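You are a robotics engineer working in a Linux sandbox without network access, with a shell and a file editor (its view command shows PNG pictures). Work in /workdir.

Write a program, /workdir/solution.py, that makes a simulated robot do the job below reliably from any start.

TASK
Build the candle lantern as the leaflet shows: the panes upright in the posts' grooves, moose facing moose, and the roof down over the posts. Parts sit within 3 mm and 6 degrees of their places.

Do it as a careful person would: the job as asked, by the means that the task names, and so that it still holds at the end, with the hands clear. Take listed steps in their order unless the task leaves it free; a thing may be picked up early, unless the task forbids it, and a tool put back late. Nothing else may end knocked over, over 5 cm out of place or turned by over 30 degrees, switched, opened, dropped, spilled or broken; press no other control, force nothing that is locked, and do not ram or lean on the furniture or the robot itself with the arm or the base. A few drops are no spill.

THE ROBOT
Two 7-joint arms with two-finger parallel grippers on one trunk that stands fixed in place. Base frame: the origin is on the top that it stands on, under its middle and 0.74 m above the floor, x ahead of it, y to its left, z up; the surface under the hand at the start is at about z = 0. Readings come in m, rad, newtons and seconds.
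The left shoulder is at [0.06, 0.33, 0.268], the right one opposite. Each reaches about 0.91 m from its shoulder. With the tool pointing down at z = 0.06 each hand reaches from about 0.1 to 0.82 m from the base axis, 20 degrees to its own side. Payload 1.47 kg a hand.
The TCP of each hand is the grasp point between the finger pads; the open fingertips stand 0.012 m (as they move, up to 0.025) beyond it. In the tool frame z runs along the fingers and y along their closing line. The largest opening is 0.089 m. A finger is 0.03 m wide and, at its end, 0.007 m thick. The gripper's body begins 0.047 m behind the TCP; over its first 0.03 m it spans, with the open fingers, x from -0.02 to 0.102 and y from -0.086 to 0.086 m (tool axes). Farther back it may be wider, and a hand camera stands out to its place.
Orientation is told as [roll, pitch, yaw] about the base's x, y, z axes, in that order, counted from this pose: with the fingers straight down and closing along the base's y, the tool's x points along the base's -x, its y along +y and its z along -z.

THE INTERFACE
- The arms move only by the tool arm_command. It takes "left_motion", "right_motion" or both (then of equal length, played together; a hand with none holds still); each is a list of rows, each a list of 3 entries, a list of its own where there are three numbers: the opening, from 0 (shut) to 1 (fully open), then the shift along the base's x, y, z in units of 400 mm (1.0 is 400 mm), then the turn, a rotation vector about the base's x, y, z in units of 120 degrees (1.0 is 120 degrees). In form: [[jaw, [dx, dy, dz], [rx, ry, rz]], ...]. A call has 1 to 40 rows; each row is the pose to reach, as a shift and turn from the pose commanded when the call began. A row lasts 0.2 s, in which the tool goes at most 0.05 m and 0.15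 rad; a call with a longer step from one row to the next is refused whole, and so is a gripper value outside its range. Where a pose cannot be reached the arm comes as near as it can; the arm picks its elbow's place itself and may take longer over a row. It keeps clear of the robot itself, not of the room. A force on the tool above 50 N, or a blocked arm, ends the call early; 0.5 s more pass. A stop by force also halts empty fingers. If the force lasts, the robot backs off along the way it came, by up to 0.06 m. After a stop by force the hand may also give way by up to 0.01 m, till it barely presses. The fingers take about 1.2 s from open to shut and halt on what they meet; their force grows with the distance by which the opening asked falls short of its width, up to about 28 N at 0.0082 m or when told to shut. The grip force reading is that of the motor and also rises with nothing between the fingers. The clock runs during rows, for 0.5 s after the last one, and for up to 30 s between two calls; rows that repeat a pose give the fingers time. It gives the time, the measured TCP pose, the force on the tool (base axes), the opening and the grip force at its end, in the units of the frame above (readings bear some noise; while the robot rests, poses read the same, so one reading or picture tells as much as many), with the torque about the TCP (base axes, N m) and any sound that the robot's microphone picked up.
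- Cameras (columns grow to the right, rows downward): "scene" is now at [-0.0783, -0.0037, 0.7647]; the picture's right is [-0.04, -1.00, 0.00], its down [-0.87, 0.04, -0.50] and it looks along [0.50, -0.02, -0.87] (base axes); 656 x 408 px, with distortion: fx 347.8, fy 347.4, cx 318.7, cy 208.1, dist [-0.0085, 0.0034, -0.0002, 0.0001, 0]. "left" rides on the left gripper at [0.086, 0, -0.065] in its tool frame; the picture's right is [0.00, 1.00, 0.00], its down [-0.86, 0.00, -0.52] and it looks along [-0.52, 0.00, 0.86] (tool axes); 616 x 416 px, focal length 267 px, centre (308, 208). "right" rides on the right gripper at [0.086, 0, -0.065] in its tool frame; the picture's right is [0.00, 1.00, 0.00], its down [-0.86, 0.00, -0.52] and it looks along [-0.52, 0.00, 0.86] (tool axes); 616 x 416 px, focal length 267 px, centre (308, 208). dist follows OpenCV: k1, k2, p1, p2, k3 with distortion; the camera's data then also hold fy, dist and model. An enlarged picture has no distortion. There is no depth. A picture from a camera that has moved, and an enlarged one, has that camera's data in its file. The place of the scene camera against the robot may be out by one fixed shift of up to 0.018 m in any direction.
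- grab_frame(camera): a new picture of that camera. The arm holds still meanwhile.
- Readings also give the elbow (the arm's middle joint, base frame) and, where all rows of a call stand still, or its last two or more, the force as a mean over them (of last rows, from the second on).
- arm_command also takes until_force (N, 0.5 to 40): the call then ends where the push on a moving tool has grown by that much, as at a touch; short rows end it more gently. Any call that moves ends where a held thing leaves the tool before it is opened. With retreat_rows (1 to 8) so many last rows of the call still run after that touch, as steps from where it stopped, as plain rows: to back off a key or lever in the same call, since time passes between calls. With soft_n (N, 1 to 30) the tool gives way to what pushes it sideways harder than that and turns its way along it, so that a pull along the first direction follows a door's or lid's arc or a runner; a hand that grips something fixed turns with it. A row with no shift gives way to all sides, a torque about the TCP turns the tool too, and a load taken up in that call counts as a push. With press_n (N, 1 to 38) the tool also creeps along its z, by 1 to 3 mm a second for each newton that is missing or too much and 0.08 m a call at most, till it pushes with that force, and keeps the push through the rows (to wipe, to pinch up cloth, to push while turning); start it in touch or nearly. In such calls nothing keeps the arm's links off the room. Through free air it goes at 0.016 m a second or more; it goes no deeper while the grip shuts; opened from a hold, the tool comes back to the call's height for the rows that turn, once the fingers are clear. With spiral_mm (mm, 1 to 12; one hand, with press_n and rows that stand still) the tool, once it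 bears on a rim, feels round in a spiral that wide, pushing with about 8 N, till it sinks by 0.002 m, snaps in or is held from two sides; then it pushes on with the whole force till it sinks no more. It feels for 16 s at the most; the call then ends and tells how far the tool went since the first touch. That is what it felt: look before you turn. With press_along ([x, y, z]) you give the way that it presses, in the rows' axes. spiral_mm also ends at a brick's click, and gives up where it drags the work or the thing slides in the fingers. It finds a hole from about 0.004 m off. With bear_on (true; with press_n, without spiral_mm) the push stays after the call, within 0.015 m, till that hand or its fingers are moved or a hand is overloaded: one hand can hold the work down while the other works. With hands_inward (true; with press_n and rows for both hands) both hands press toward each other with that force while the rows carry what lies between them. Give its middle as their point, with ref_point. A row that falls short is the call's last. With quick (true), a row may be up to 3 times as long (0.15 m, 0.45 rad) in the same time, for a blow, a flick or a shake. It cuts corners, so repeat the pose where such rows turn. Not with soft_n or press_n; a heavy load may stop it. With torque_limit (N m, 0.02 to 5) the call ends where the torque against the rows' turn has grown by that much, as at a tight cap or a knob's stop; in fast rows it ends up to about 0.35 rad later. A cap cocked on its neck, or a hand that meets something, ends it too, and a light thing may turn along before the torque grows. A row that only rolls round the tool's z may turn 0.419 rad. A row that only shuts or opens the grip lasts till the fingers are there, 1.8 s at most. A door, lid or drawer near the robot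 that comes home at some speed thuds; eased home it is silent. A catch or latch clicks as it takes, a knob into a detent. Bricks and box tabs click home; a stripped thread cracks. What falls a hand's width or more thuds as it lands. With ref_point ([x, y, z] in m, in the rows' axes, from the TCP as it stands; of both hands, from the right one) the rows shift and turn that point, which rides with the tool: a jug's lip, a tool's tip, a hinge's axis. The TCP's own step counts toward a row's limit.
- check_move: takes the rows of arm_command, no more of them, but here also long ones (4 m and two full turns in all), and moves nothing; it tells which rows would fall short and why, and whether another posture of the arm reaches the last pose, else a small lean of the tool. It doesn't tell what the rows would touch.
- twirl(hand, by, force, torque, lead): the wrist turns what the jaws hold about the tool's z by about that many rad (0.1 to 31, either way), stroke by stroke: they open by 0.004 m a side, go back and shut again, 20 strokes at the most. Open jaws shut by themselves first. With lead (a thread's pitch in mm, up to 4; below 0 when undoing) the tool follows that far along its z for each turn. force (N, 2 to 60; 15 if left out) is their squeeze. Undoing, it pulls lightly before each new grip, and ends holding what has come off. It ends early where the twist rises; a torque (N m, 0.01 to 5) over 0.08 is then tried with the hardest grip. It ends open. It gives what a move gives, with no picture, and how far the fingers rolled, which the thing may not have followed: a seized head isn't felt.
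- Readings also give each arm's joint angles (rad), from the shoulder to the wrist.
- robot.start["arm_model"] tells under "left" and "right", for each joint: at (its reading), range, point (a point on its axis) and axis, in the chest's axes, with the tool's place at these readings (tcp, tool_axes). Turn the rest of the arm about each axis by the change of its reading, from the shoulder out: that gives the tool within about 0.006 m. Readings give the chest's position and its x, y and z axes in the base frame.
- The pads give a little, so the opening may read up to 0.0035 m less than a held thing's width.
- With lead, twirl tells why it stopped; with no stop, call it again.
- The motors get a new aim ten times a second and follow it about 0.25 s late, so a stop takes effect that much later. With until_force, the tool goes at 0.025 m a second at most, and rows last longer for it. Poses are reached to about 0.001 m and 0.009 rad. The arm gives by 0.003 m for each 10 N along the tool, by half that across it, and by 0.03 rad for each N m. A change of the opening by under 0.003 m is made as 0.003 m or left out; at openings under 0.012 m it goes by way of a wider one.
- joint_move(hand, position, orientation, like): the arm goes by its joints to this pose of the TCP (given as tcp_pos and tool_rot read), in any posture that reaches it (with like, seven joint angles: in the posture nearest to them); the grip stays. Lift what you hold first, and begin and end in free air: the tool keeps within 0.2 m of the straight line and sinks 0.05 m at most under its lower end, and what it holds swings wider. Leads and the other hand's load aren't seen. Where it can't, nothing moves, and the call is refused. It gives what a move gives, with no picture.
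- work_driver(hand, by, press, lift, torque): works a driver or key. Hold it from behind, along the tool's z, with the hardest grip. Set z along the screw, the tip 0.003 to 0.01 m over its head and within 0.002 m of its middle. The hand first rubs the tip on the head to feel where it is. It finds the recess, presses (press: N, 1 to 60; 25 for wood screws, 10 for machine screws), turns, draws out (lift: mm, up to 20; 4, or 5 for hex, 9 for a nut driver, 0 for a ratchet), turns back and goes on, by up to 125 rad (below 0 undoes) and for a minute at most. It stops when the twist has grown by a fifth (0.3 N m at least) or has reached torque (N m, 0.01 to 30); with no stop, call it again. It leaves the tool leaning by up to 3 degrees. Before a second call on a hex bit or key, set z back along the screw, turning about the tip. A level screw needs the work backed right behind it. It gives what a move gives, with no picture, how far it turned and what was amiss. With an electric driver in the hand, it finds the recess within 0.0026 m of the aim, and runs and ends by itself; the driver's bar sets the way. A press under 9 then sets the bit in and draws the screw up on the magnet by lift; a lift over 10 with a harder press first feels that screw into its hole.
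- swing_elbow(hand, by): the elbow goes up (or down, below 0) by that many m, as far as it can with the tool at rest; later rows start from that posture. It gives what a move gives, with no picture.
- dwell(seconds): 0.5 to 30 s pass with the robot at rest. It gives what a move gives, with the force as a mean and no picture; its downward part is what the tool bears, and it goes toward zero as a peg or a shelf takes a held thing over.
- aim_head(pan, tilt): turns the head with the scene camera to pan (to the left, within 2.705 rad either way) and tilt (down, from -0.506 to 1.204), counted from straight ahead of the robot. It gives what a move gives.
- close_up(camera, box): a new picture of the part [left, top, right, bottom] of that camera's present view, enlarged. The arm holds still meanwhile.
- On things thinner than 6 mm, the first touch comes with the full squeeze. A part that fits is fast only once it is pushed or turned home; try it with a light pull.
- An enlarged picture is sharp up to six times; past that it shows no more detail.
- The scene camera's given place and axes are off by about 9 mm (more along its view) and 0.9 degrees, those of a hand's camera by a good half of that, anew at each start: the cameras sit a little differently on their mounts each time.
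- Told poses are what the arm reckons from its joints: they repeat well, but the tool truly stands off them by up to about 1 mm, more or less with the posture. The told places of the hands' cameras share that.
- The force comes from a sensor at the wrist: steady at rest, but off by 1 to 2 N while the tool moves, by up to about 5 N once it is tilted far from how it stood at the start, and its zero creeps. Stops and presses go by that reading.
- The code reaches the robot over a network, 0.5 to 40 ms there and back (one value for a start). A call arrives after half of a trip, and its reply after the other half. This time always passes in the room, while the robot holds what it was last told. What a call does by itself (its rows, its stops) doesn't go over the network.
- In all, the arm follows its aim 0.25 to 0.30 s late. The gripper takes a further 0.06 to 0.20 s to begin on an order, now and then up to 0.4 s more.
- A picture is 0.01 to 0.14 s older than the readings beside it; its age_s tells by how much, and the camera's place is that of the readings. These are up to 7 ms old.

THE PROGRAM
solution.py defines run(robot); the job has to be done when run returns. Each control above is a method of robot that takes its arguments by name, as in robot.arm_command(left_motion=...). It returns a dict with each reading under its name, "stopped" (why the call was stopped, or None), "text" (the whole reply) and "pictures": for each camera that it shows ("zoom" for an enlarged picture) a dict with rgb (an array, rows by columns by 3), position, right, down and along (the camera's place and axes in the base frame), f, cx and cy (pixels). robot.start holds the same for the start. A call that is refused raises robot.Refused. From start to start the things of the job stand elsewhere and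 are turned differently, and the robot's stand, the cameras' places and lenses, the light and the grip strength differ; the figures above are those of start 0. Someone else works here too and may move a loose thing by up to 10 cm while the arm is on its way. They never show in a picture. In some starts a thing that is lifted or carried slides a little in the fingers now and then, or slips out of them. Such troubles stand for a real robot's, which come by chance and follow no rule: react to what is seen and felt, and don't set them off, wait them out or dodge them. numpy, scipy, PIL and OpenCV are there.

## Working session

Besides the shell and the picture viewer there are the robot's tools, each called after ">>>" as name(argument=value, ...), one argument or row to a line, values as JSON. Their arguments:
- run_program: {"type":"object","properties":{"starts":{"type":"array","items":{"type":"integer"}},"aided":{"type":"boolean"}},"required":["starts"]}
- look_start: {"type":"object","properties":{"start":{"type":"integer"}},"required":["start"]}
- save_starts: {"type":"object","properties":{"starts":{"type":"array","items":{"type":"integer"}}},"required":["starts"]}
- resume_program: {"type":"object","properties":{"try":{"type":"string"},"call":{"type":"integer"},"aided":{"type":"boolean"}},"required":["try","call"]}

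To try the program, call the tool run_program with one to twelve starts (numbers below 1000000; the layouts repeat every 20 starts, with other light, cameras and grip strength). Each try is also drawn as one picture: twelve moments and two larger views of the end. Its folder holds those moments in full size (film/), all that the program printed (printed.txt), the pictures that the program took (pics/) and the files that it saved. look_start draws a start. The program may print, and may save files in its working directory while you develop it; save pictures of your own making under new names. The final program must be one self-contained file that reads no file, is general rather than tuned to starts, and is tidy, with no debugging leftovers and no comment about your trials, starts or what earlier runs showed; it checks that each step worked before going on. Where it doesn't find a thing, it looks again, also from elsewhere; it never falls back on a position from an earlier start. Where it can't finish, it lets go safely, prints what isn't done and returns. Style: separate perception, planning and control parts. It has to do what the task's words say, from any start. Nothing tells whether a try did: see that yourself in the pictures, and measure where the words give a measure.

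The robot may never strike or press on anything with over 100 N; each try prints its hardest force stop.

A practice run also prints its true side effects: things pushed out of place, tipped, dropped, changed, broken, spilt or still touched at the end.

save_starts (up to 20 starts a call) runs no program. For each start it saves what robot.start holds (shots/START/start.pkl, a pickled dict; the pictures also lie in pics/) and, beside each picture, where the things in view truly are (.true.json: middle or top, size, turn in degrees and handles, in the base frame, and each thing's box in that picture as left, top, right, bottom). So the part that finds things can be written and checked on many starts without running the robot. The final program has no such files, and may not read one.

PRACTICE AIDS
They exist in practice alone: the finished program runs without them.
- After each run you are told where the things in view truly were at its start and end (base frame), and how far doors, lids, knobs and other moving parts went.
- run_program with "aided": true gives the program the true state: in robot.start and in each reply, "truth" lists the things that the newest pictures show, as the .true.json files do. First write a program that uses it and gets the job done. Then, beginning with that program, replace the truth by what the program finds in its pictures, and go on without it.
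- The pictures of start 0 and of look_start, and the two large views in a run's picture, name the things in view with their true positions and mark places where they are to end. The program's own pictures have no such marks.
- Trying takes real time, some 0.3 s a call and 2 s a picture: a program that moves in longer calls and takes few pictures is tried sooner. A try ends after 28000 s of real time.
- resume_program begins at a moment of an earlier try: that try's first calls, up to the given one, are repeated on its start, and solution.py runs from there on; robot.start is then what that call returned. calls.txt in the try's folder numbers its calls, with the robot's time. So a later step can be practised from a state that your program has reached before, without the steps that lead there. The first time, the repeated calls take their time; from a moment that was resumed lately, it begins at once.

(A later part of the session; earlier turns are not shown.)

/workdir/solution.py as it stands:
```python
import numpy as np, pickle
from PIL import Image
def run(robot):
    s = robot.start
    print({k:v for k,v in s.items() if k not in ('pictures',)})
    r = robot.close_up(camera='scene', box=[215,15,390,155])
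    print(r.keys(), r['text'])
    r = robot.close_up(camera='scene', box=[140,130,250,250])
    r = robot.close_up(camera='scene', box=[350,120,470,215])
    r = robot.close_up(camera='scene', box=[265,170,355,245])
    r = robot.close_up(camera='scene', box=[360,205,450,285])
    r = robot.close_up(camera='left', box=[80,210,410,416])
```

View /workdir/runs/002_start0/pics/001_zoom.png

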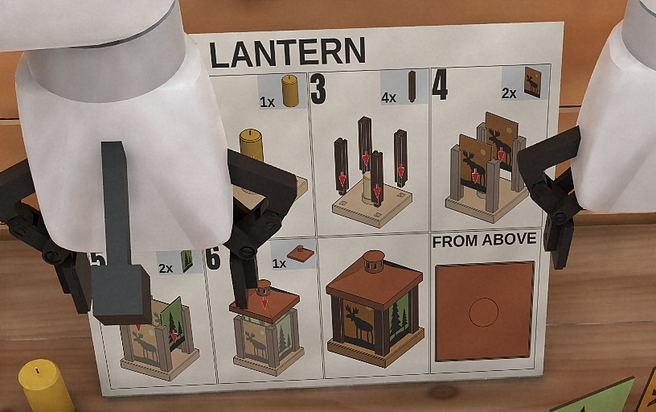

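View /workdir/runs/002_start0/pics/002_zoom.png

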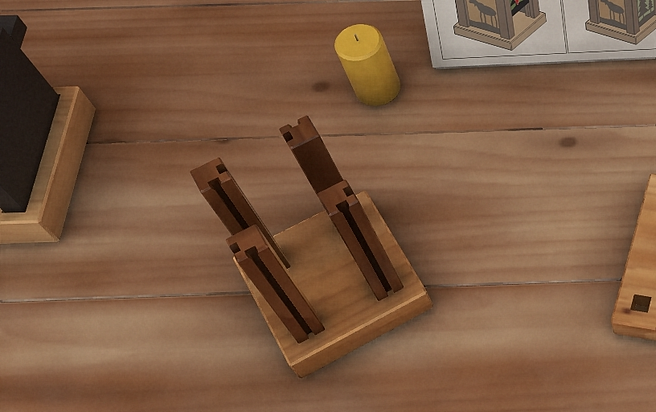

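View /workdir/runs/002_start0/pics/003_zoom.png

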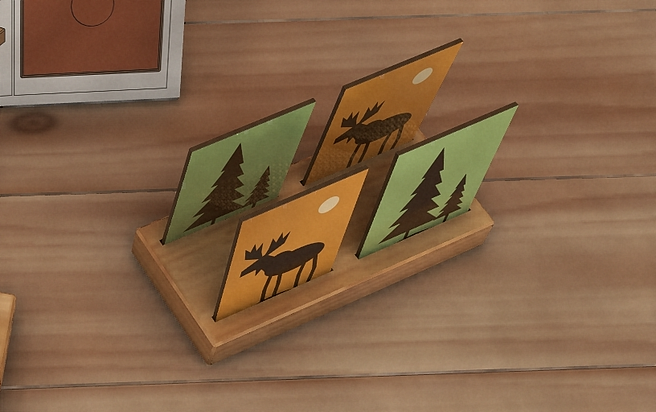

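View /workdir/runs/002_start0/pics/004_zoom.png

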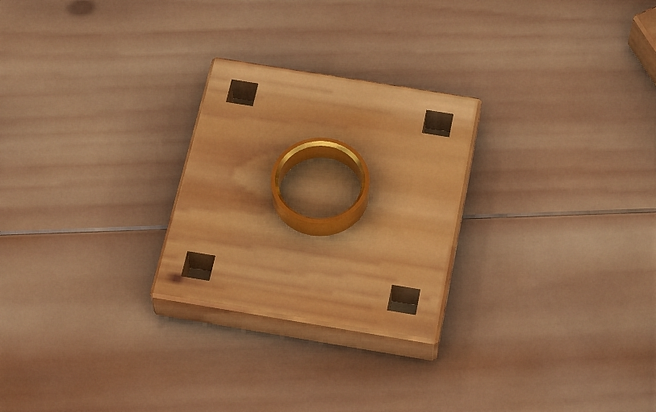

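View /workdir/runs/002_start0/film.png

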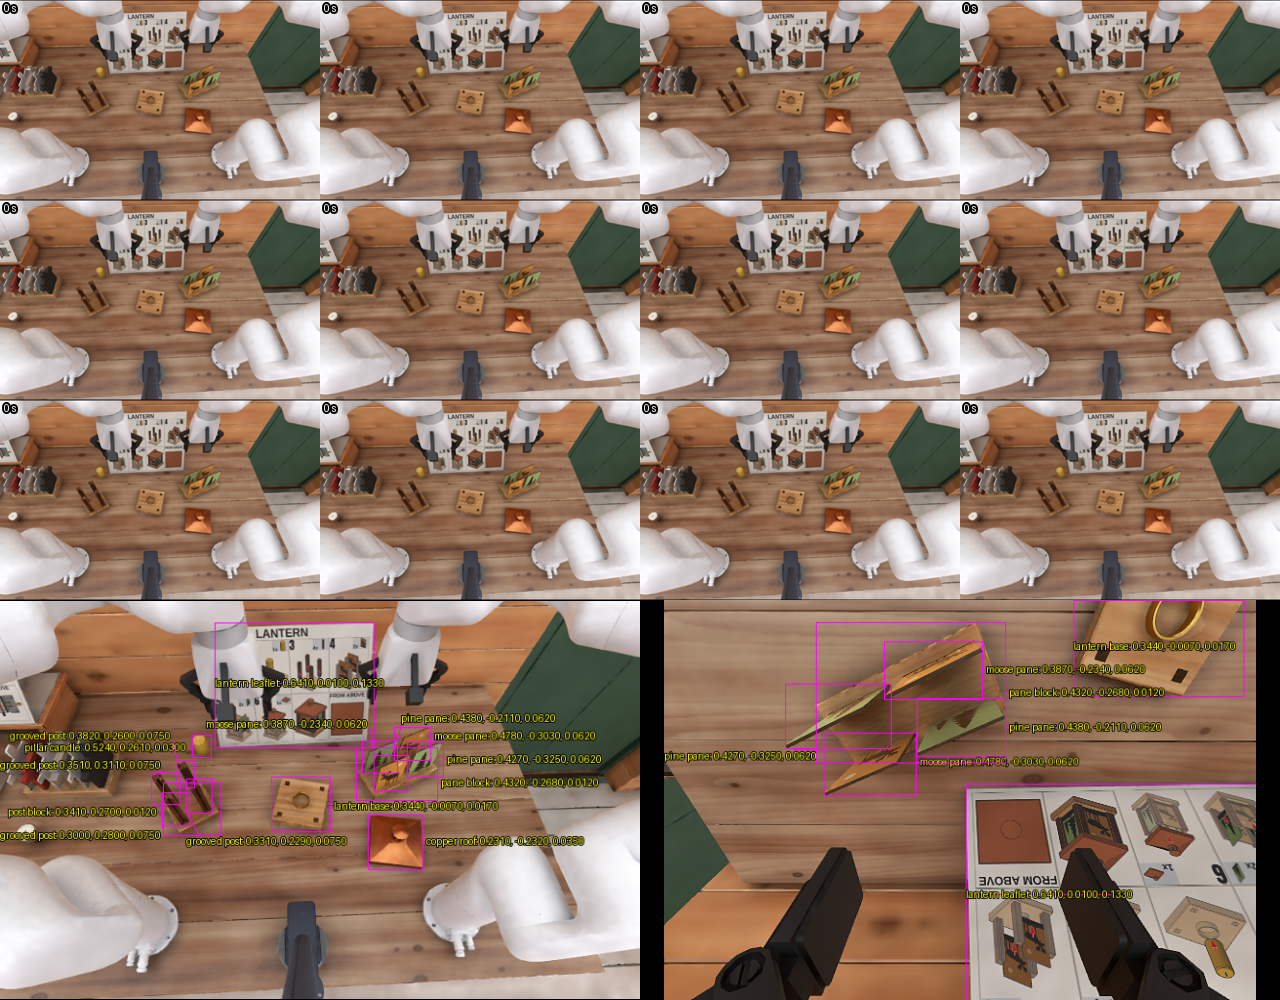

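```bash
cd /workdir; cat > mont.py <<'EOF'
import sys
from PIL import Image
def mont(files,out,cols=2,scale=1.0):
    ims=[Image.open(f).convert('RGB') for f in files]
    w=max(i.width for i in ims);h=max(i.height for i in ims)
    rows=(len(ims)+cols-1)//cols
    M=Image.new('RGB',(w*cols,h*rows))
    for k,i in enumerate(ims): M.paste(i,((k%cols)*w,(k//cols)*h))
    if scale!=1: M=M.resize((int(M.width*scale),int(M.height*scale)),Image.LANCZOS)
    M.save(out)
if __name__=='__main__':
    mont(sys.argv[3:],sys.argv[1],int(sys.argv[2]))
EOF
python3 mont.py m1.png 2 shots/{1,2,3,4,5,6}/pics/000_scene.png; python3 mont.py m2.png 2 shots/{7,8,9,0}/pics/000_scene.png
python3 - <<'EOF'
import json,pickle
for s in range(10):
    print('---',s)
    d=pickle.load(open(f'shots/{s}/start.pkl','rb'))
    print(d['left_tcp_pos'],d['right_tcp_pos'],d['left_tool_rot'],d['right_tool_rot'],d['head pan, tilt'],d['chest position'],d['pictures']['scene']['position'], d['pictures']['scene']['rgb'].shape, d['pictures']['left']['f'])
    for t in json.load(open(f'shots/{s}/pics/000_scene.true.json'))['things']:
        print(t['name'],t['centre'],t['size'],t['yaw'],t['tilt'],t['foot_top_z'])
EOF
```

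```text
--- 0
[0.379, 0.0987, 0.3114] [0.4529, -0.2113, 0.2637] [0.0, 0.0, 0.0] [0.0, 0.0, -0.002] [-0.045, 1.049] [-0.0001, -0.0002, 0.2681] [-0.0783 -0.0037  0.7647] (408, 656, 3) 267.2
lantern base [0.344, -0.007, 0.017] [0.128, 0.128, 0.034] 77.0 0 [0.0, 0.034]
pillar candle [0.524, 0.261, 0.03] [0.036, 0.036, 0.06] 84.0 0 [0.0, 0.06]
grooved post [0.3, 0.28, 0.075] [0.02, 0.02, 0.129] -59.0 0 [0.01, 0.139]
grooved post [0.351, 0.311, 0.075] [0.02, 0.02, 0.129] 31.0 0 [0.01, 0.139]
grooved post [0.331, 0.229, 0.075] [0.02, 0.02, 0.129] 31.0 0 [0.01, 0.139]
grooved post [0.382, 0.26, 0.075] [0.02, 0.02, 0.129] -149.0 0 [0.01, 0.139]
moose pane [0.387, -0.234, 0.062] [0.081, 0.003, 0.112] -66.0 2 [0.006, 0.118]
pine pane [0.427, -0.325, 0.062] [0.081, 0.003, 0.112] -66.0 2 [0.006, 0.118]
moose pane [0.478, -0.303, 0.062] [0.081, 0.003, 0.112] -66.0 2 [0.006, 0.118]
pine pane [0.438, -0.211, 0.062] [0.081, 0.003, 0.112] -66.0 2 [0.006, 0.118]
copper roof [0.231, -0.232, 0.035] [0.123, 0.123, 0.07] 81.0 0 [0.0, 0.07]
pane block [0.432, -0.268, 0.012] [0.2, 0.092, 0.024] -66.0 0 [0.0, 0.024]
lantern leaflet [0.641, 0.01, 0.133] [0.42, 0.193, 0.265] -89.0 0 [0.0, 0.265]
post block [0.341, 0.27, 0.012] [0.104, 0.104, 0.024] -59.0 0 [0.0, 0.024]
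--- 1
[0.3549, 0.1657, 0.3296] [0.4279, -0.2471, 0.273] [0.0, 0.0, 0.0] [0.002, 0.0, -0.003] [-0.044, 1.101] [0.0, 0.0001, 0.2681] [-0.0831 -0.0034  0.7606] (408, 656, 3) 267.2
lantern base [0.36, 0.036, 0.017] [0.128, 0.128, 0.034] 91.0 0 [0.0, 0.034]
pillar candle [0.486, 0.109, 0.03] [0.036, 0.036, 0.06] 21.0 0 [0.0, 0.06]
grooved post [0.401, 0.284, 0.075] [0.02, 0.02, 0.129] -103.0 0 [0.01, 0.139]
grooved post [0.459, 0.271, 0.075] [0.02, 0.02, 0.129] -13.0 0 [0.01, 0.139]
grooved post [0.387, 0.226, 0.075] [0.02, 0.02, 0.129] -13.0 0 [0.01, 0.139]
grooved post [0.446, 0.212, 0.075] [0.02, 0.02, 0.129] 167.0 0 [0.01, 0.139]
moose pane [0.401, -0.244, 0.062] [0.081, 0.003, 0.112] -63.0 2 [0.006, 0.118]
pine pane [0.445, -0.333, 0.062] [0.081, 0.003, 0.112] -63.0 2 [0.006, 0.118]
moose pane [0.495, -0.308, 0.062] [0.081, 0.003, 0.112] -63.0 2 [0.006, 0.118]
pine pane [0.451, -0.219, 0.062] [0.081, 0.003, 0.112] -63.0 2 [0.006, 0.118]
copper roof [0.128, -0.127, 0.035] [0.123, 0.123, 0.07] 9.0 0 [0.0, 0.07]
pane block [0.448, -0.276, 0.012] [0.2, 0.092, 0.024] -63.0 0 [0.0, 0.024]
post block [0.423, 0.248, 0.012] [0.104, 0.104, 0.024] -103.0 0 [0.0, 0.024]
lantern leaflet [0.641, 0.07, 0.133] [0.42, 0.193, 0.265] -95.0 0 [0.0, 0.265]
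end plate [0.451, 0.502, 0.071] [0.016, 0.144, 0.13] -90.0 0 [0.006, 0.136]
--- 2
[0.3856, 0.2558, 0.2885] [0.3846, -0.0734, 0.3258] [0.0, 0.0, -0.002] [0.0, 0.0, 0.0] [-0.079, 1.122] [-0.0002, -0.0003, 0.2679] [-0.0853 -0.0058  0.759 ] (408, 656, 3) 267.2
lantern base [0.173, 0.182, 0.017] [0.128, 0.128, 0.034] 53.0 0 [0.0, 0.034]
pillar candle [0.432, 0.108, 0.03] [0.036, 0.036, 0.06] -107.0 0 [0.0, 0.06]
grooved post [0.371, 0.268, 0.075] [0.02, 0.02, 0.129] -75.0 0 [0.01, 0.139]
grooved post [0.429, 0.283, 0.075] [0.02, 0.02, 0.129] 15.0 0 [0.01, 0.139]
grooved post [0.386, 0.21, 0.075] [0.02, 0.02, 0.129] 15.0 0 [0.01, 0.139]
grooved post [0.444, 0.225, 0.075] [0.02, 0.02, 0.129] -165.0 0 [0.01, 0.139]
moose pane [0.326, -0.146, 0.062] [0.081, 0.003, 0.112] -80.0 2 [0.006, 0.118]
pine pane [0.344, -0.245, 0.062] [0.081, 0.003, 0.112] -80.0 2 [0.006, 0.118]
moose pane [0.398, -0.235, 0.062] [0.081, 0.003, 0.112] -80.0 2 [0.006, 0.118]
pine pane [0.381, -0.137, 0.062] [0.081, 0.003, 0.112] -80.0 2 [0.006, 0.118]
copper roof [0.195, -0.164, 0.035] [0.123, 0.123, 0.07] 145.0 0 [0.0, 0.07]
post block [0.408, 0.247, 0.012] [0.104, 0.104, 0.024] -75.0 0 [0.0, 0.024]
lantern leaflet [0.609, 0.003, 0.133] [0.42, 0.193, 0.265] -89.0 0 [0.0, 0.265]
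pane block [0.362, -0.191, 0.012] [0.2, 0.092, 0.024] -80.0 0 [0.0, 0.024]
end plate [0.451, 0.502, 0.071] [0.016, 0.144, 0.13] -90.0 0 [0.006, 0.136]
filter pad [0.451, 0.537, 0.071] [0.004, 0.144, 0.13] -90.0 0 [0.006, 0.136]
--- 3
[0.3603, 0.1539, 0.3409] [0.3499, -0.1758, 0.3367] [0.0, 0.0, 0.0] [0.002, 0.0, 0.0] [0.065, 1.122] [0.0001, -0.0, 0.2682] [-0.0852  0.0049  0.759 ] (408, 656, 3) 267.2
lantern base [0.369, 0.071, 0.017] [0.128, 0.128, 0.034] -180.0 0 [0.0, 0.034]
pillar candle [0.223, 0.361, 0.03] [0.036, 0.036, 0.06] -104.0 0 [0.0, 0.06]
grooved post [0.282, 0.262, 0.075] [0.02, 0.02, 0.129] -92.0 0 [0.01, 0.139]
grooved post [0.342, 0.26, 0.075] [0.02, 0.02, 0.129] -2.0 0 [0.01, 0.139]
grooved post [0.28, 0.202, 0.075] [0.02, 0.02, 0.129] -2.0 0 [0.01, 0.139]
grooved post [0.34, 0.2, 0.075] [0.02, 0.02, 0.129] 178.0 0 [0.01, 0.139]
moose pane [0.347, -0.122, 0.062] [0.081, 0.003, 0.112] -87.0 2 [0.006, 0.118]
pine pane [0.353, -0.222, 0.062] [0.081, 0.003, 0.112] -87.0 2 [0.006, 0.118]
moose pane [0.409, -0.218, 0.062] [0.081, 0.003, 0.112] -87.0 2 [0.006, 0.118]
pine pane [0.402, -0.118, 0.062] [0.081, 0.003, 0.112] -87.0 2 [0.006, 0.118]
copper roof [0.208, -0.292, 0.035] [0.123, 0.123, 0.07] -56.0 0 [0.0, 0.07]
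pane block [0.378, -0.17, 0.012] [0.2, 0.092, 0.024] -87.0 0 [0.0, 0.024]
post block [0.311, 0.231, 0.012] [0.104, 0.104, 0.024] -92.0 0 [0.0, 0.024]
lantern leaflet [0.55, 0.02, 0.133] [0.42, 0.193, 0.265] -90.0 0 [0.0, 0.265]
end plate [0.351, 0.502, 0.071] [0.016, 0.144, 0.13] -90.0 0 [0.006, 0.136]
--- 4
[0.4535, 0.0926, 0.2626] [0.4157, -0.2025, 0.2697] [0.0, 0.0, 0.0] [-0.002, 0.0, 0.0] [-0.103, 1.119] [0.0001, 0.0, 0.2679] [-0.0851 -0.0077  0.7593] (408, 656, 3) 267.2
lantern base [0.358, 0.018, 0.017] [0.128, 0.128, 0.034] 1.0 0 [0.0, 0.034]
pillar candle [0.202, 0.049, 0.03] [0.036, 0.036, 0.06] 129.0 0 [0.0, 0.06]
grooved post [0.301, 0.231, 0.075] [0.02, 0.02, 0.129] -120.0 0 [0.01, 0.139]
grooved post [0.353, 0.2, 0.075] [0.02, 0.02, 0.129] -30.0 0 [0.01, 0.139]
grooved post [0.271, 0.179, 0.075] [0.02, 0.02, 0.129] -30.0 0 [0.01, 0.139]
grooved post [0.323, 0.149, 0.075] [0.02, 0.02, 0.129] 150.0 0 [0.01, 0.139]
moose pane [0.394, -0.197, 0.062] [0.081, 0.003, 0.112] -93.0 2 [0.006, 0.118]
pine pane [0.389, -0.296, 0.062] [0.081, 0.003, 0.112] -93.0 2 [0.006, 0.118]
moose pane [0.444, -0.299, 0.062] [0.081, 0.003, 0.112] -93.0 2 [0.006, 0.118]
pine pane [0.45, -0.2, 0.062] [0.081, 0.003, 0.112] -93.0 2 [0.006, 0.118]
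copper roof [0.128, -0.174, 0.035] [0.123, 0.123, 0.07] -35.0 0 [0.0, 0.07]
lantern leaflet [0.561, 0.122, 0.133] [0.42, 0.193, 0.265] -91.0 0 [0.0, 0.265]
pane block [0.419, -0.248, 0.012] [0.2, 0.092, 0.024] -93.0 0 [0.0, 0.024]
post block [0.312, 0.19, 0.012] [0.104, 0.104, 0.024] -120.0 0 [0.0, 0.024]
--- 5
[0.3713, 0.1255, 0.3361] [0.434, -0.2313, 0.3147] [0.0, -0.002, 0.0] [-0.001, -0.002, 0.0] [-0.127, 1.1] [0.0, -0.0, 0.268] [-0.0835 -0.0098  0.7608] (408, 656, 3) 267.2
lantern base [0.397, 0.048, 0.017] [0.128, 0.128, 0.034] -89.0 0 [0.0, 0.034]
pillar candle [0.173, 0.239, 0.03] [0.036, 0.036, 0.06] 166.0 0 [0.0, 0.06]
grooved post [0.327, 0.222, 0.075] [0.02, 0.02, 0.129] -80.0 0 [0.01, 0.139]
grooved post [0.387, 0.232, 0.075] [0.02, 0.02, 0.129] 10.0 0 [0.01, 0.139]
grooved post [0.337, 0.163, 0.075] [0.02, 0.02, 0.129] 10.0 0 [0.01, 0.139]
grooved post [0.397, 0.173, 0.075] [0.02, 0.02, 0.129] -170.0 0 [0.01, 0.139]
moose pane [0.333, -0.258, 0.062] [0.081, 0.003, 0.112] -90.0 2 [0.006, 0.118]
pine pane [0.334, -0.358, 0.062] [0.081, 0.003, 0.112] -90.0 2 [0.006, 0.118]
moose pane [0.39, -0.358, 0.062] [0.081, 0.003, 0.112] -90.0 2 [0.006, 0.118]
pine pane [0.389, -0.258, 0.062] [0.081, 0.003, 0.112] -90.0 2 [0.006, 0.118]
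copper roof [0.22, -0.009, 0.035] [0.123, 0.123, 0.07] 1.0 0 [0.0, 0.07]
pane block [0.361, -0.308, 0.012] [0.2, 0.092, 0.024] -90.0 0 [0.0, 0.024]
post block [0.362, 0.197, 0.012] [0.104, 0.104, 0.024] -80.0 0 [0.0, 0.024]
lantern leaflet [0.595, -0.021, 0.133] [0.42, 0.193, 0.265] -89.0 0 [0.0, 0.265]
end plate [0.401, 0.452, 0.071] [0.016, 0.144, 0.13] -90.0 0 [0.006, 0.136]
--- 6
[0.4392, 0.146, 0.2673] [0.4116, -0.211, 0.2817] [0.0, 0.0, 0.0] [0.0, 0.002, 0.002] [-0.079, 1.121] [-0.0, 0.0001, 0.2681] [-0.0852 -0.0059  0.7591] (408, 656, 3) 267.2
lantern base [0.382, 0.052, 0.017] [0.128, 0.128, 0.034] 65.0 0 [0.0, 0.034]
pillar candle [0.235, 0.155, 0.03] [0.036, 0.036, 0.06] -72.0 0 [0.0, 0.06]
grooved post [0.346, 0.315, 0.075] [0.02, 0.02, 0.129] -71.0 0 [0.01, 0.139]
grooved post [0.403, 0.334, 0.075] [0.02, 0.02, 0.129] 19.0 0 [0.01, 0.139]
grooved post [0.365, 0.258, 0.075] [0.02, 0.02, 0.129] 19.0 0 [0.01, 0.139]
grooved post [0.422, 0.277, 0.075] [0.02, 0.02, 0.129] -161.0 0 [0.01, 0.139]
moose pane [0.379, -0.184, 0.062] [0.081, 0.003, 0.112] -109.0 2 [0.006, 0.118]
pine pane [0.346, -0.279, 0.062] [0.081, 0.003, 0.112] -109.0 2 [0.006, 0.118]
moose pane [0.399, -0.297, 0.062] [0.081, 0.003, 0.112] -109.0 2 [0.006, 0.118]
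pine pane [0.432, -0.202, 0.062] [0.081, 0.003, 0.112] -109.0 2 [0.006, 0.118]
copper roof [0.115, -0.183, 0.035] [0.123, 0.123, 0.07] -71.0 0 [0.0, 0.07]
lantern leaflet [0.591, 0.082, 0.133] [0.42, 0.193, 0.265] -92.0 0 [0.0, 0.265]
pane block [0.389, -0.241, 0.012] [0.2, 0.092, 0.024] -109.0 0 [0.0, 0.024]
post block [0.384, 0.296, 0.012] [0.104, 0.104, 0.024] -71.0 0 [0.0, 0.024]
--- 7
[0.4132, 0.2077, 0.2902] [0.372, -0.1219, 0.311] [0.0, 0.0, -0.002] [0.0, 0.0, 0.0] [0.066, 1.21] [-0.0, 0.0001, 0.268] [-0.0941  0.0044  0.7528] (408, 656, 3) 267.2
lantern base [0.179, 0.084, 0.017] [0.128, 0.128, 0.034] -49.0 0 [0.0, 0.034]
pillar candle [0.375, -0.077, 0.03] [0.036, 0.036, 0.06] 78.0 0 [0.0, 0.06]
grooved post [0.288, 0.336, 0.075] [0.02, 0.02, 0.129] -118.0 0 [0.01, 0.139]
grooved post [0.341, 0.308, 0.075] [0.02, 0.02, 0.129] -28.0 0 [0.01, 0.139]
grooved post [0.26, 0.283, 0.075] [0.02, 0.02, 0.129] -28.0 0 [0.01, 0.139]
grooved post [0.313, 0.255, 0.075] [0.02, 0.02, 0.129] 152.0 0 [0.01, 0.139]
moose pane [0.27, -0.185, 0.062] [0.081, 0.003, 0.112] -82.0 2 [0.006, 0.118]
pine pane [0.283, -0.284, 0.062] [0.081, 0.003, 0.112] -82.0 2 [0.006, 0.118]
moose pane [0.338, -0.276, 0.062] [0.081, 0.003, 0.112] -82.0 2 [0.006, 0.118]
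pine pane [0.325, -0.177, 0.062] [0.081, 0.003, 0.112] -82.0 2 [0.006, 0.118]
copper roof [0.055, -0.145, 0.035] [0.123, 0.123, 0.07] -116.0 0 [0.0, 0.07]
lantern leaflet [0.549, 0.052, 0.133] [0.42, 0.193, 0.265] -88.0 0 [0.0, 0.265]
post block [0.301, 0.296, 0.012] [0.104, 0.104, 0.024] -118.0 0 [0.0, 0.024]
pane block [0.304, -0.23, 0.012] [0.2, 0.092, 0.024] -82.0 0 [0.0, 0.024]
end plate [0.351, 0.552, 0.071] [0.016, 0.144, 0.13] -90.0 0 [0.006, 0.136]
filter pad [0.351, 0.587, 0.071] [0.004, 0.144, 0.13] -90.0 0 [0.006, 0.136]
--- 8
[0.4656, 0.2207, 0.2459] [0.4416, -0.1377, 0.295] [0.0, 0.0, 0.0] [0.0, 0.0, 0.0] [-0.084, 1.059] [0.0, 0.0, 0.268] [-0.0793 -0.0067  0.7639] (408, 656, 3) 267.2
lantern base [0.356, 0.063, 0.017] [0.128, 0.128, 0.034] 65.0 0 [0.0, 0.034]
pillar candle [0.232, -0.006, 0.03] [0.036, 0.036, 0.06] -83.0 0 [0.0, 0.06]
grooved post [0.224, 0.258, 0.075] [0.02, 0.02, 0.129] -94.0 0 [0.01, 0.139]
grooved post [0.284, 0.254, 0.075] [0.02, 0.02, 0.129] -4.0 0 [0.01, 0.139]
grooved post [0.22, 0.198, 0.075] [0.02, 0.02, 0.129] -4.0 0 [0.01, 0.139]
grooved post [0.28, 0.194, 0.075] [0.02, 0.02, 0.129] 176.0 0 [0.01, 0.139]
moose pane [0.355, -0.113, 0.062] [0.081, 0.003, 0.112] -97.0 2 [0.006, 0.118]
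pine pane [0.344, -0.212, 0.062] [0.081, 0.003, 0.112] -97.0 2 [0.006, 0.118]
moose pane [0.399, -0.218, 0.062] [0.081, 0.003, 0.112] -97.0 2 [0.006, 0.118]
pine pane [0.411, -0.119, 0.062] [0.081, 0.003, 0.112] -97.0 2 [0.006, 0.118]
copper roof [0.179, -0.131, 0.035] [0.123, 0.123, 0.07] -46.0 0 [0.0, 0.07]
lantern leaflet [0.563, -0.044, 0.133] [0.42, 0.193, 0.265] -93.0 0 [0.0, 0.265]
pane block [0.377, -0.165, 0.012] [0.2, 0.092, 0.024] -97.0 0 [0.0, 0.024]
post block [0.252, 0.226, 0.012] [0.104, 0.104, 0.024] -94.0 0 [0.0, 0.024]
end plate [0.401, 0.552, 0.071] [0.016, 0.144, 0.13] -90.0 0 [0.006, 0.136]
filter pad [0.401, 0.587, 0.071] [0.004, 0.144, 0.13] -90.0 0 [0.006, 0.136]
--- 9
[0.4138, 0.2073, 0.3191] [0.4177, -0.1986, 0.2882] [0.0, 0.0, 0.0] [0.0, 0.0, 0.0] [-0.101, 1.087] [-0.0002, -0.0, 0.2679] [-0.082  -0.0078  0.7617] (408, 656, 3) 267.2
lantern base [0.36, 0.062, 0.017] [0.128, 0.128, 0.034] 53.0 0 [0.0, 0.034]
pillar candle [0.505, -0.142, 0.03] [0.036, 0.036, 0.06] 119.0 0 [0.0, 0.06]
grooved post [0.258, 0.252, 0.075] [0.02, 0.02, 0.129] -82.0 0 [0.01, 0.139]
grooved post [0.318, 0.26, 0.075] [0.02, 0.02, 0.129] 8.0 0 [0.01, 0.139]
grooved post [0.267, 0.192, 0.075] [0.02, 0.02, 0.129] 8.0 0 [0.01, 0.139]
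grooved post [0.326, 0.201, 0.075] [0.02, 0.02, 0.129] -172.0 0 [0.01, 0.139]
moose pane [0.34, -0.179, 0.062] [0.081, 0.003, 0.112] -104.0 2 [0.006, 0.118]
pine pane [0.316, -0.277, 0.062] [0.081, 0.003, 0.112] -104.0 2 [0.006, 0.118]
moose pane [0.371, -0.29, 0.062] [0.081, 0.003, 0.112] -104.0 2 [0.006, 0.118]
pine pane [0.394, -0.192, 0.062] [0.081, 0.003, 0.112] -104.0 2 [0.006, 0.118]
copper roof [0.171, -0.174, 0.035] [0.123, 0.123, 0.07] 125.0 0 [0.0, 0.07]
pane block [0.355, -0.235, 0.012] [0.2, 0.092, 0.024] -104.0 0 [0.0, 0.024]
post block [0.292, 0.226, 0.012] [0.104, 0.104, 0.024] -82.0 0 [0.0, 0.024]
lantern leaflet [0.65, 0.02, 0.133] [0.42, 0.193, 0.265] -90.0 0 [0.0, 0.265]
end plate [0.451, 0.502, 0.071] [0.016, 0.144, 0.13] -90.0 0 [0.006, 0.136]
filter pad [0.451, 0.537, 0.071] [0.004, 0.144, 0.13] -90.0 0 [0.006, 0.136]
```

View /workdir/m1.png

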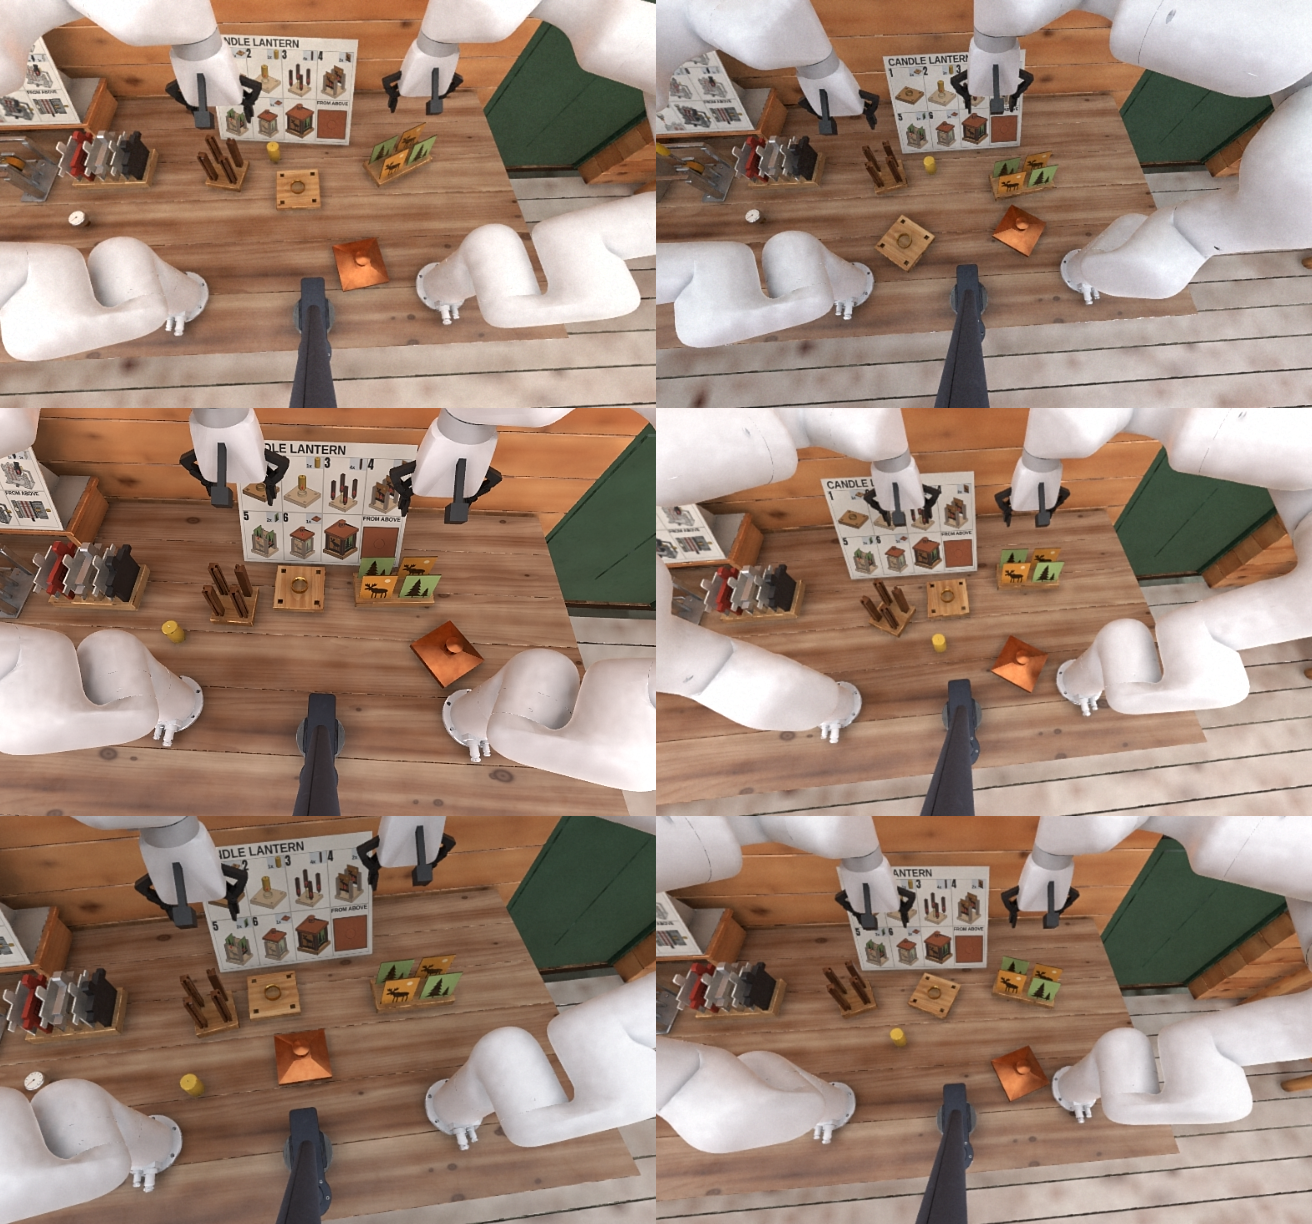

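View /workdir/m2.png

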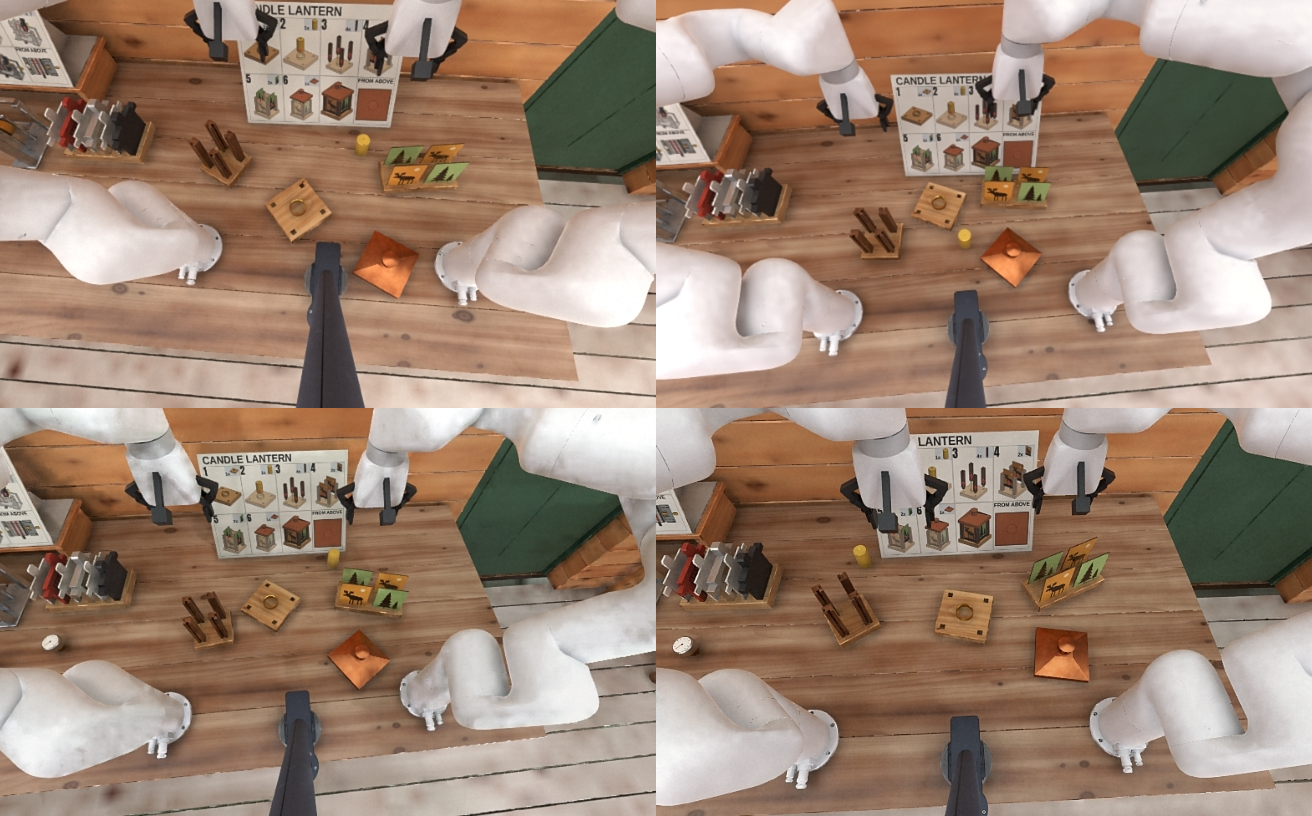

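```bash
mkdir -p /workdir/dev; cd /workdir; cat > dev/exp_head.py <<'EOF'
import numpy as np, time, pickle
from scipy.spatial.transform import Rotation as Rot
R0=np.diag([-1.,1,-1])
def Rz(a): return Rot.from_euler('z',a).as_matrix()
def toolR(yaw,pitch=0,roll=0):
    # pitch/roll in the tool's own yawed frame
    return Rz(yaw)@Rot.from_euler('xy',[roll,pitch]).as_matrix()@R0
class Bot:
    def __init__(s,robot):
        s.robot=robot; s.r=robot.start; s.jaw={'left':1.0,'right':1.0}; s.truth={}
        for h in s.jaw: s.jaw[h]=min(1,s.r[h+'_grip_width']/0.0888)
    def pose(s,h):
        return np.array(s.r[h+'_tcp_pos']), Rot.from_euler('xyz',s.r[h+'_tool_rot']).as_matrix()@R0
    def cmd(s,**k):
        t=time.time()
        r=s.robot.arm_command(**k); s.r=r
        print('  cmd %.2fs'%(time.time()-t),'stopped',r['stopped'],list(r.get('pictures',{}).keys()))
        return r
    def move(s,h,p=None,R=None,jaw=None,step=0.04,astep=0.13,hold=0,spin=None,**k):
        p0,Ra=s.pose(h)
        if jaw is not None: s.jaw[h]=jaw
        d=np.zeros(3) if p is None else np.array(p)-p0
        w=np.zeros(3) if R is None else Rot.from_matrix(R@Ra.T).as_rotvec()
        n=int(max(1,np.ceil(np.linalg.norm(d)/step),np.ceil(np.linalg.norm(w)/astep)))
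        rows=[[float(s.jaw[h]),list(d*(i+1)/n/0.4),list(w*(i+1)/n/np.radians(120))] for i in range(n)]
        rows+= [rows[-1]]*hold
        r=s.cmd(**{h+'_motion':rows},**k)
        p1,Rb=s.pose(h)
        print('   at',p1,'err mm',None if p is None else np.round((p1-p)*1e3,2),'rot err mrad',None if R is None else np.round(Rot.from_matrix(Rb@R.T).as_rotvec()*1e3,1),'F',r[h+'_force'],'w',r[h+'_grip_width'],r[h+'_gripper_force'],'q',r[h+'_joint angles'])
        return r
    def zoom(s,cam,P,half):
        pic=s.robot.grab_frame(camera=cam)['pictures'][cam]
        d=np.array(P)-pic['position']; z=d@pic['along']
        u=pic['cx']+pic['f']*(d@pic['right'])/z; v=pic['cy']+pic['f']*(d@pic['down'])/z
        hw=half*pic['f']/z; hh=hw*416/616
        return s.robot.close_up(camera=cam,box=[float(u-hw),float(v-hh),float(u+hw),float(v+hh)])
def things(r,name): return [t for t in r['truth'] if t['name']==name]
EOF
cat dev/exp_head.py > solution.py; cat >> solution.py <<'EOF'
def run(robot):
    b=Bot(robot); S=robot.start
    base=things(S,'lantern base')[0]; c=np.array(base['centre'])
    r=b.move('left',[c[0]+0.0,c[1],0.14],toolR(0))
    print(r['text']); print({k:(v if k!='rgb' else v.shape) for p in r['pictures'].values() for k,v in p.items()})
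    r=b.move('left',[c[0]+0.0,c[1],0.14],toolR(0))
    r=b.move('left',[c[0]+0.0,c[1],0.14],toolR(0))
    t=time.time(); r=b.zoom('left',c,0.11); print(time.time()-t, r['text'],{k:(v if k!='rgb' else v.shape) for p in r['pictures'].values() for k,v in p.items()})
    r=b.move('left',[c[0]+0.0,c[1],0.08],toolR(0))
    y=np.radians(base['yaw'])
    r=b.zoom('left',c+Rz(y)@[0.045,0.045,0],0.025)
    r=b.zoom('left',c+Rz(y)@[-0.045,-0.045,0],0.025)
    r=b.zoom('left',c,0.045)
    b.move('left',[c[0],c[1],0.25],toolR(0))
    posts=things(S,'grooved post')
    pc=np.mean([p['centre'] for p in posts],0)
    b.move('left',[pc[0]+0.06,pc[1],0.22],toolR(0))
    b.zoom('left',[pc[0],pc[1],0.13],0.08)
    for p in posts[:2]: b.zoom('left',p['centre'][:2]+[0.139],0.025)
    b.zoom('scene',[0.64,0.01,0.133],0.12)
    b.move('left',[0.3,0.35,0.3],toolR(0))
    b.move('right',[0.35,-0.4,0.3],toolR(0))
    r=robot.close_up(camera='scene', box=[215,15,390,155])
    r=robot.close_up(camera='scene', box=[215,35,325,105])
    r=robot.close_up(camera='scene', box=[280,35,390,105])
    r=robot.close_up(camera='scene', box=[215,85,325,155])
    r=robot.close_up(camera='scene', box=[280,85,390,155])
    rf=np.array(things(S,'copper roof')[0]['centre'])
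    b.move('right',[rf[0]+0.05,rf[1],0.25],toolR(0))
    b.zoom('right',rf,0.11)
EOF
```

```text
(no output)
```

>>> run_program(
  starts=[0],
  aided=true,
)

```text
start 0: the program crashed; ended at 8 s after 18 calls; force stops 0; side effects: none; picture: runs/003_start0/film.png
truly, at the start (base frame, m): lantern base middle [0.344, -0.007, 0.017], turned 77.0 degrees; pillar candle middle [0.524, 0.261, 0.03], turned 84.0 degrees; grooved post middle [0.3, 0.28, 0.075], turned -59.0 degrees; grooved post middle [0.351, 0.311, 0.075], turned 31.0 degrees; grooved post middle [0.331, 0.229, 0.075], turned 31.0 degrees; grooved post middle [0.382, 0.26, 0.075], turned -149.0 degrees; moose pane middle [0.387, -0.234, 0.062], turned -66.0 degrees; pine pane middle [0.427, -0.325, 0.062], turned -66.0 degrees; moose pane middle [0.478, -0.303, 0.062], turned -66.0 degrees; pine pane middle [0.438, -0.211, 0.062], turned -66.0 degrees; copper roof middle [0.231, -0.232, 0.035], turned 81.0 degrees; pane block middle [0.432, -0.268, 0.012], turned -66.0 degrees; lantern leaflet middle [0.641, 0.01, 0.133], turned -89.0 degrees; post block middle [0.341, 0.27, 0.012], turned -59.0 degrees
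truly, at the end (base frame, m): lantern base middle [0.344, -0.007, 0.017], turned 77.0 degrees; pillar candle middle [0.524, 0.261, 0.03], turned 84.0 degrees; grooved post middle [0.3, 0.28, 0.075], turned -59.0 degrees; grooved post middle [0.351, 0.311, 0.075], turned 31.0 degrees; grooved post middle [0.331, 0.229, 0.075], turned 31.0 degrees; grooved post middle [0.382, 0.26, 0.075], turned -149.0 degrees; moose pane middle [0.387, -0.234, 0.062], turned -66.0 degrees; pine pane middle [0.427, -0.325, 0.062], turned -66.0 degrees; moose pane middle [0.478, -0.303, 0.062], turned -66.0 degrees; pine pane middle [0.438, -0.211, 0.062], turned -66.0 degrees; copper roof middle [0.231, -0.232, 0.035], turned 81.0 degrees; post block middle [0.341, 0.27, 0.012], turned -59.0 degrees; pane block middle [0.432, -0.268, 0.012], turned -66.0 degrees; end plate middle [0.451, 0.502, 0.071], turned -90.0 degrees; filter pad middle [0.451, 0.537, 0.071], turned -90.0 degrees; lantern leaflet middle [0.641, 0.01, 0.133], turned -89.0 degrees
: [1.634, -0.6, -1.098, 2.138, -0.543, 1.342, -2.386]
right_elbow: [0.116, -0.4731, 0.523]
left joints allow a turn about the tool's z of: [0.698, -5.236]
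chest position: [-0.0001, -0.0002, 0.2681]
chest axes: [[1.0, 0.0, 0.0], [0.0, 1.0, 0.0], [0.0, 0.0, 1.0]]
head pan, tilt: [-0.045, 1.049]
{}
  cmd 0.44s stopped None []
   at [ 0.345  -0.0069  0.1399] err mm [ 1.   0.1 -0.1] rot err mrad [0. 0. 0.] F [0.1, 0.2, 0.3] w 0.0888 0.1 q [0.853, 0.024, 0.016, 2.283, 0.0, 0.834, -2.274]
  cmd 0.42s stopped None []
   at [ 0.3439 -0.0069  0.1397] err mm [-0.1  0.1 -0.3] rot err mrad [0. 0. 0.] F [0.0, 0.1, 0.3] w 0.0888 0.0 q [0.855, 0.023, 0.016, 2.286, 0.0, 0.833, -2.272]
0.7043840885162354 2.15 times; it has an f, cx and cy of its own {'position': array([ 0.2576, -0.0069,  0.2048]), 'right': array([ 0.001 ,  1.    , -0.0011]), 'down': array([ 8.562e-01, -3.000e-04,  5.166e-01]), 'along': array([ 0.5166, -0.0014, -0.8562]), 'f': 574.9, 'cx': 307.5, 'cy': 272.5, 'age_s': 0.052, 'rgb': (416, 616, 3)}
  cmd 0.56s stopped None []
   at [ 0.3437 -0.0065  0.0796] err mm [-0.3  0.5 -0.4] rot err mrad [0. 2. 0.] F [-0.5, 0.0, -0.1] w 0.0888 0.0 q [0.845, 0.145, 0.024, 2.34, -0.003, 0.658, -2.267]
  cmd 0.90s stopped None []
   at [ 0.3434 -0.0069  0.2509] err mm [-0.6  0.1  0.9] rot err mrad [-2.  0.  0.] F [-0.2, 0.3, 0.2] w 0.0888 0.1 q [0.824, -0.112, 0.045, 2.1, 0.007, 1.154, -2.276]
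  cmd 1.39s stopped None []
   at [0.4018 0.2695 0.2192] err mm [ 0.8 -0.5 -0.8] rot err mrad [-4.  0.  0.] F [0.1, 0.3, -0.1] w 0.0888 0.0 q [0.593, -0.44, -0.38, 2.461, -0.175, 1.098, -2.815]
Traceback (most recent call last):
  File "solution.py", line 56, in run
    for p in posts[:2]: b.zoom('left',p['centre'][:2]+[0.139],0.025)
                        ~~~~~~^^^^^^^^^^^^^^^^^^^^^^^^^^^^^^^^^^^^^^
  File "solution.py", line 36, in zoom
    return s.robot.close_up(camera=cam,box=[float(u-hw),float(v-hh),float(u+hw),float(v+hh)])
           ~~~~~~~~~~~~~~~~^^^^^^^^^^^^^^^^^^^^^^^^^^^^^^^^^^^^^^^^^^^^^^^^^^^^^^^^^^^^^^^^^^
Refused: -33.724747011518105 is not a number from 0 to 416
```

```bash
cd /workdir; ls runs/003_start0/pics; head -40 runs/003_start0/printed.txt; cat runs/003_start0/calls.txt; python3 mont.py m1.png 2 runs/003_start0/pics/*zoom.png
```

```text
000_left.json
000_left.png
000_right.json
000_right.png
000_scene.json
000_scene.png
004_left.json
004_left.png
005_zoom.json
005_zoom.png
007_left.json
007_left.png
008_zoom.json
008_zoom.png
009_left.json
009_left.png
010_zoom.json
010_zoom.png
011_left.json
011_left.png
012_zoom.json
012_zoom.png
016_left.json
016_left.png
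017_zoom.json
017_zoom.png
018_left.json
018_left.png
  cmd 1.07s stopped None []
   at [ 0.3433 -0.0069  0.1403] err mm [-0.7  0.1  0.3] rot err mrad [ 1.  2. -2.] F [0.1, 0.6, 0.1] w 0.0888 0.0 q [0.855, 0.021, 0.016, 2.285, 0.0, 0.836, -2.271]
t: 1.8
left_tcp_pos: [0.3433, -0.0069, 0.1403]
left_tool_rot: [0.001, 0.002, -0.002]
left_force: [0.1, 0.6, 0.1]
left_ft_torque: [-0.1, 0.02, 0.0]
left_grip_width: 0.0888
left_gripper_force: 0.0
left_joint angles: [0.855, 0.021, 0.016, 2.285, 0.0, 0.836, -2.271]
left_elbow: [0.098, 0.2849, 0.5599]
right_tcp_pos: [0.4529, -0.2113, 0.2636]
right_tool_rot: [0.0, 0.0, -0.002]
right_force: [0.1, 0.0, 0.1]
right_ft_torque: [0.01, 0.01, 0.0]
right_grip_width: 0.0888
right_gripper_force: 0.1
right_joint angles: [1.634, -0.6, -1.098, 2.138, -0.543, 1.342, -2.386]
right_elbow: [0.116, -0.4731, 0.523]
left joints allow a turn about the tool's z of: [0.698, -5.236]
chest position: [-0.0001, -0.0002, 0.2681]
chest axes: [[1.0, 0.0, 0.0], [0.0, 1.0, 0.0], [0.0, 0.0, 1.0]]
head pan, tilt: [-0.045, 1.049]
{}
  cmd 0.44s stopped None []
   at [ 0.345  -0.0069  0.1399] err mm [ 1.   0.1 -0.1] rot err mrad [0. 0. 0.] F [0.1, 0.2, 0.3] w 0.0888 0.1 q [0.853, 0.024, 0.016, 2.283, 0.0, 0.834, -2.274]
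  cmd 0.42s stopped None []
   at [ 0.3439 -0.0069  0.1397] err mm [-0.1  0.1 -0.3] rot err mrad [0. 0. 0.] F [0.0, 0.1, 0.3] w 0.0888 0.0 q [0.855, 0.023, 0.016, 2.286, 0.0, 0.833, -2.272]
0.7043840885162354 2.15 times; it has an f, cx and cy of its own {'position': array([ 0.2576, -0.0069,  0.2048]), 'right': array([ 0.001 ,  1.    , -0.0011]), 'down': array([ 8.562e-01, -3.000e-04,  5.166e-01]), 'along': array([ 0.5166, -0.0014, -0.8562]), 'f': 574.9, 'cx': 307.5, 'cy': 272.5, 'age_s': 0.052, 'rgb': (416, 616, 3)}
  cmd 0.56s stopped None []
   at [ 0.3437 -0.0065  0.0796] err mm [-0.3  0.5 -0.4] rot err mrad [0. 2. 0.] F [-0.5, 0.0, -0.1] w 0.0888 0.0 q [0.845, 0.145, 0.024, 2.34, -0.003, 0.658, -2.267]
  cmd 0.90s stopped None []
   at [ 0.3434 -0.0069  0.2509] err mm [-0.6  0.1  0.9] rot err mrad [-2.  0.  0.] F [-0.2, 0.3, 0.2] w 0.0888 0.1 q [0.824, -0.112, 0.045, 2.1, 0.007, 1.154, -2.276]
  cmd 1.39s stopped None []
   at [0.4018 0.2695 0.2192] err mm [ 0.8 -0.5 -0.8] rot err mrad [-4.  0.  0.] F [0.1, 0.3, -0.1] w 0.0888 0.0 q [0.593, -0.44, -0.38, 2.461, -0.175, 1.098, -2.815]
Traceback (most recent call last):
1 1.8 s arm_command
2 2.5 s arm_command
3 3.3 s arm_command
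4 3.3 s grab_frame
5 3.3 s close_up
6 4.3 s arm_command
7 4.3 s grab_frame
8 4.3 s close_up
9 4.3 s grab_frame
10 4.3 s close_up
11 4.3 s grab_frame
12 4.3 s close_up
13 5.9 s arm_command
14 8.1 s arm_command
15 8.1 s grab_frame
16 8.1 s close_up
17 8.1 s grab_frame
```

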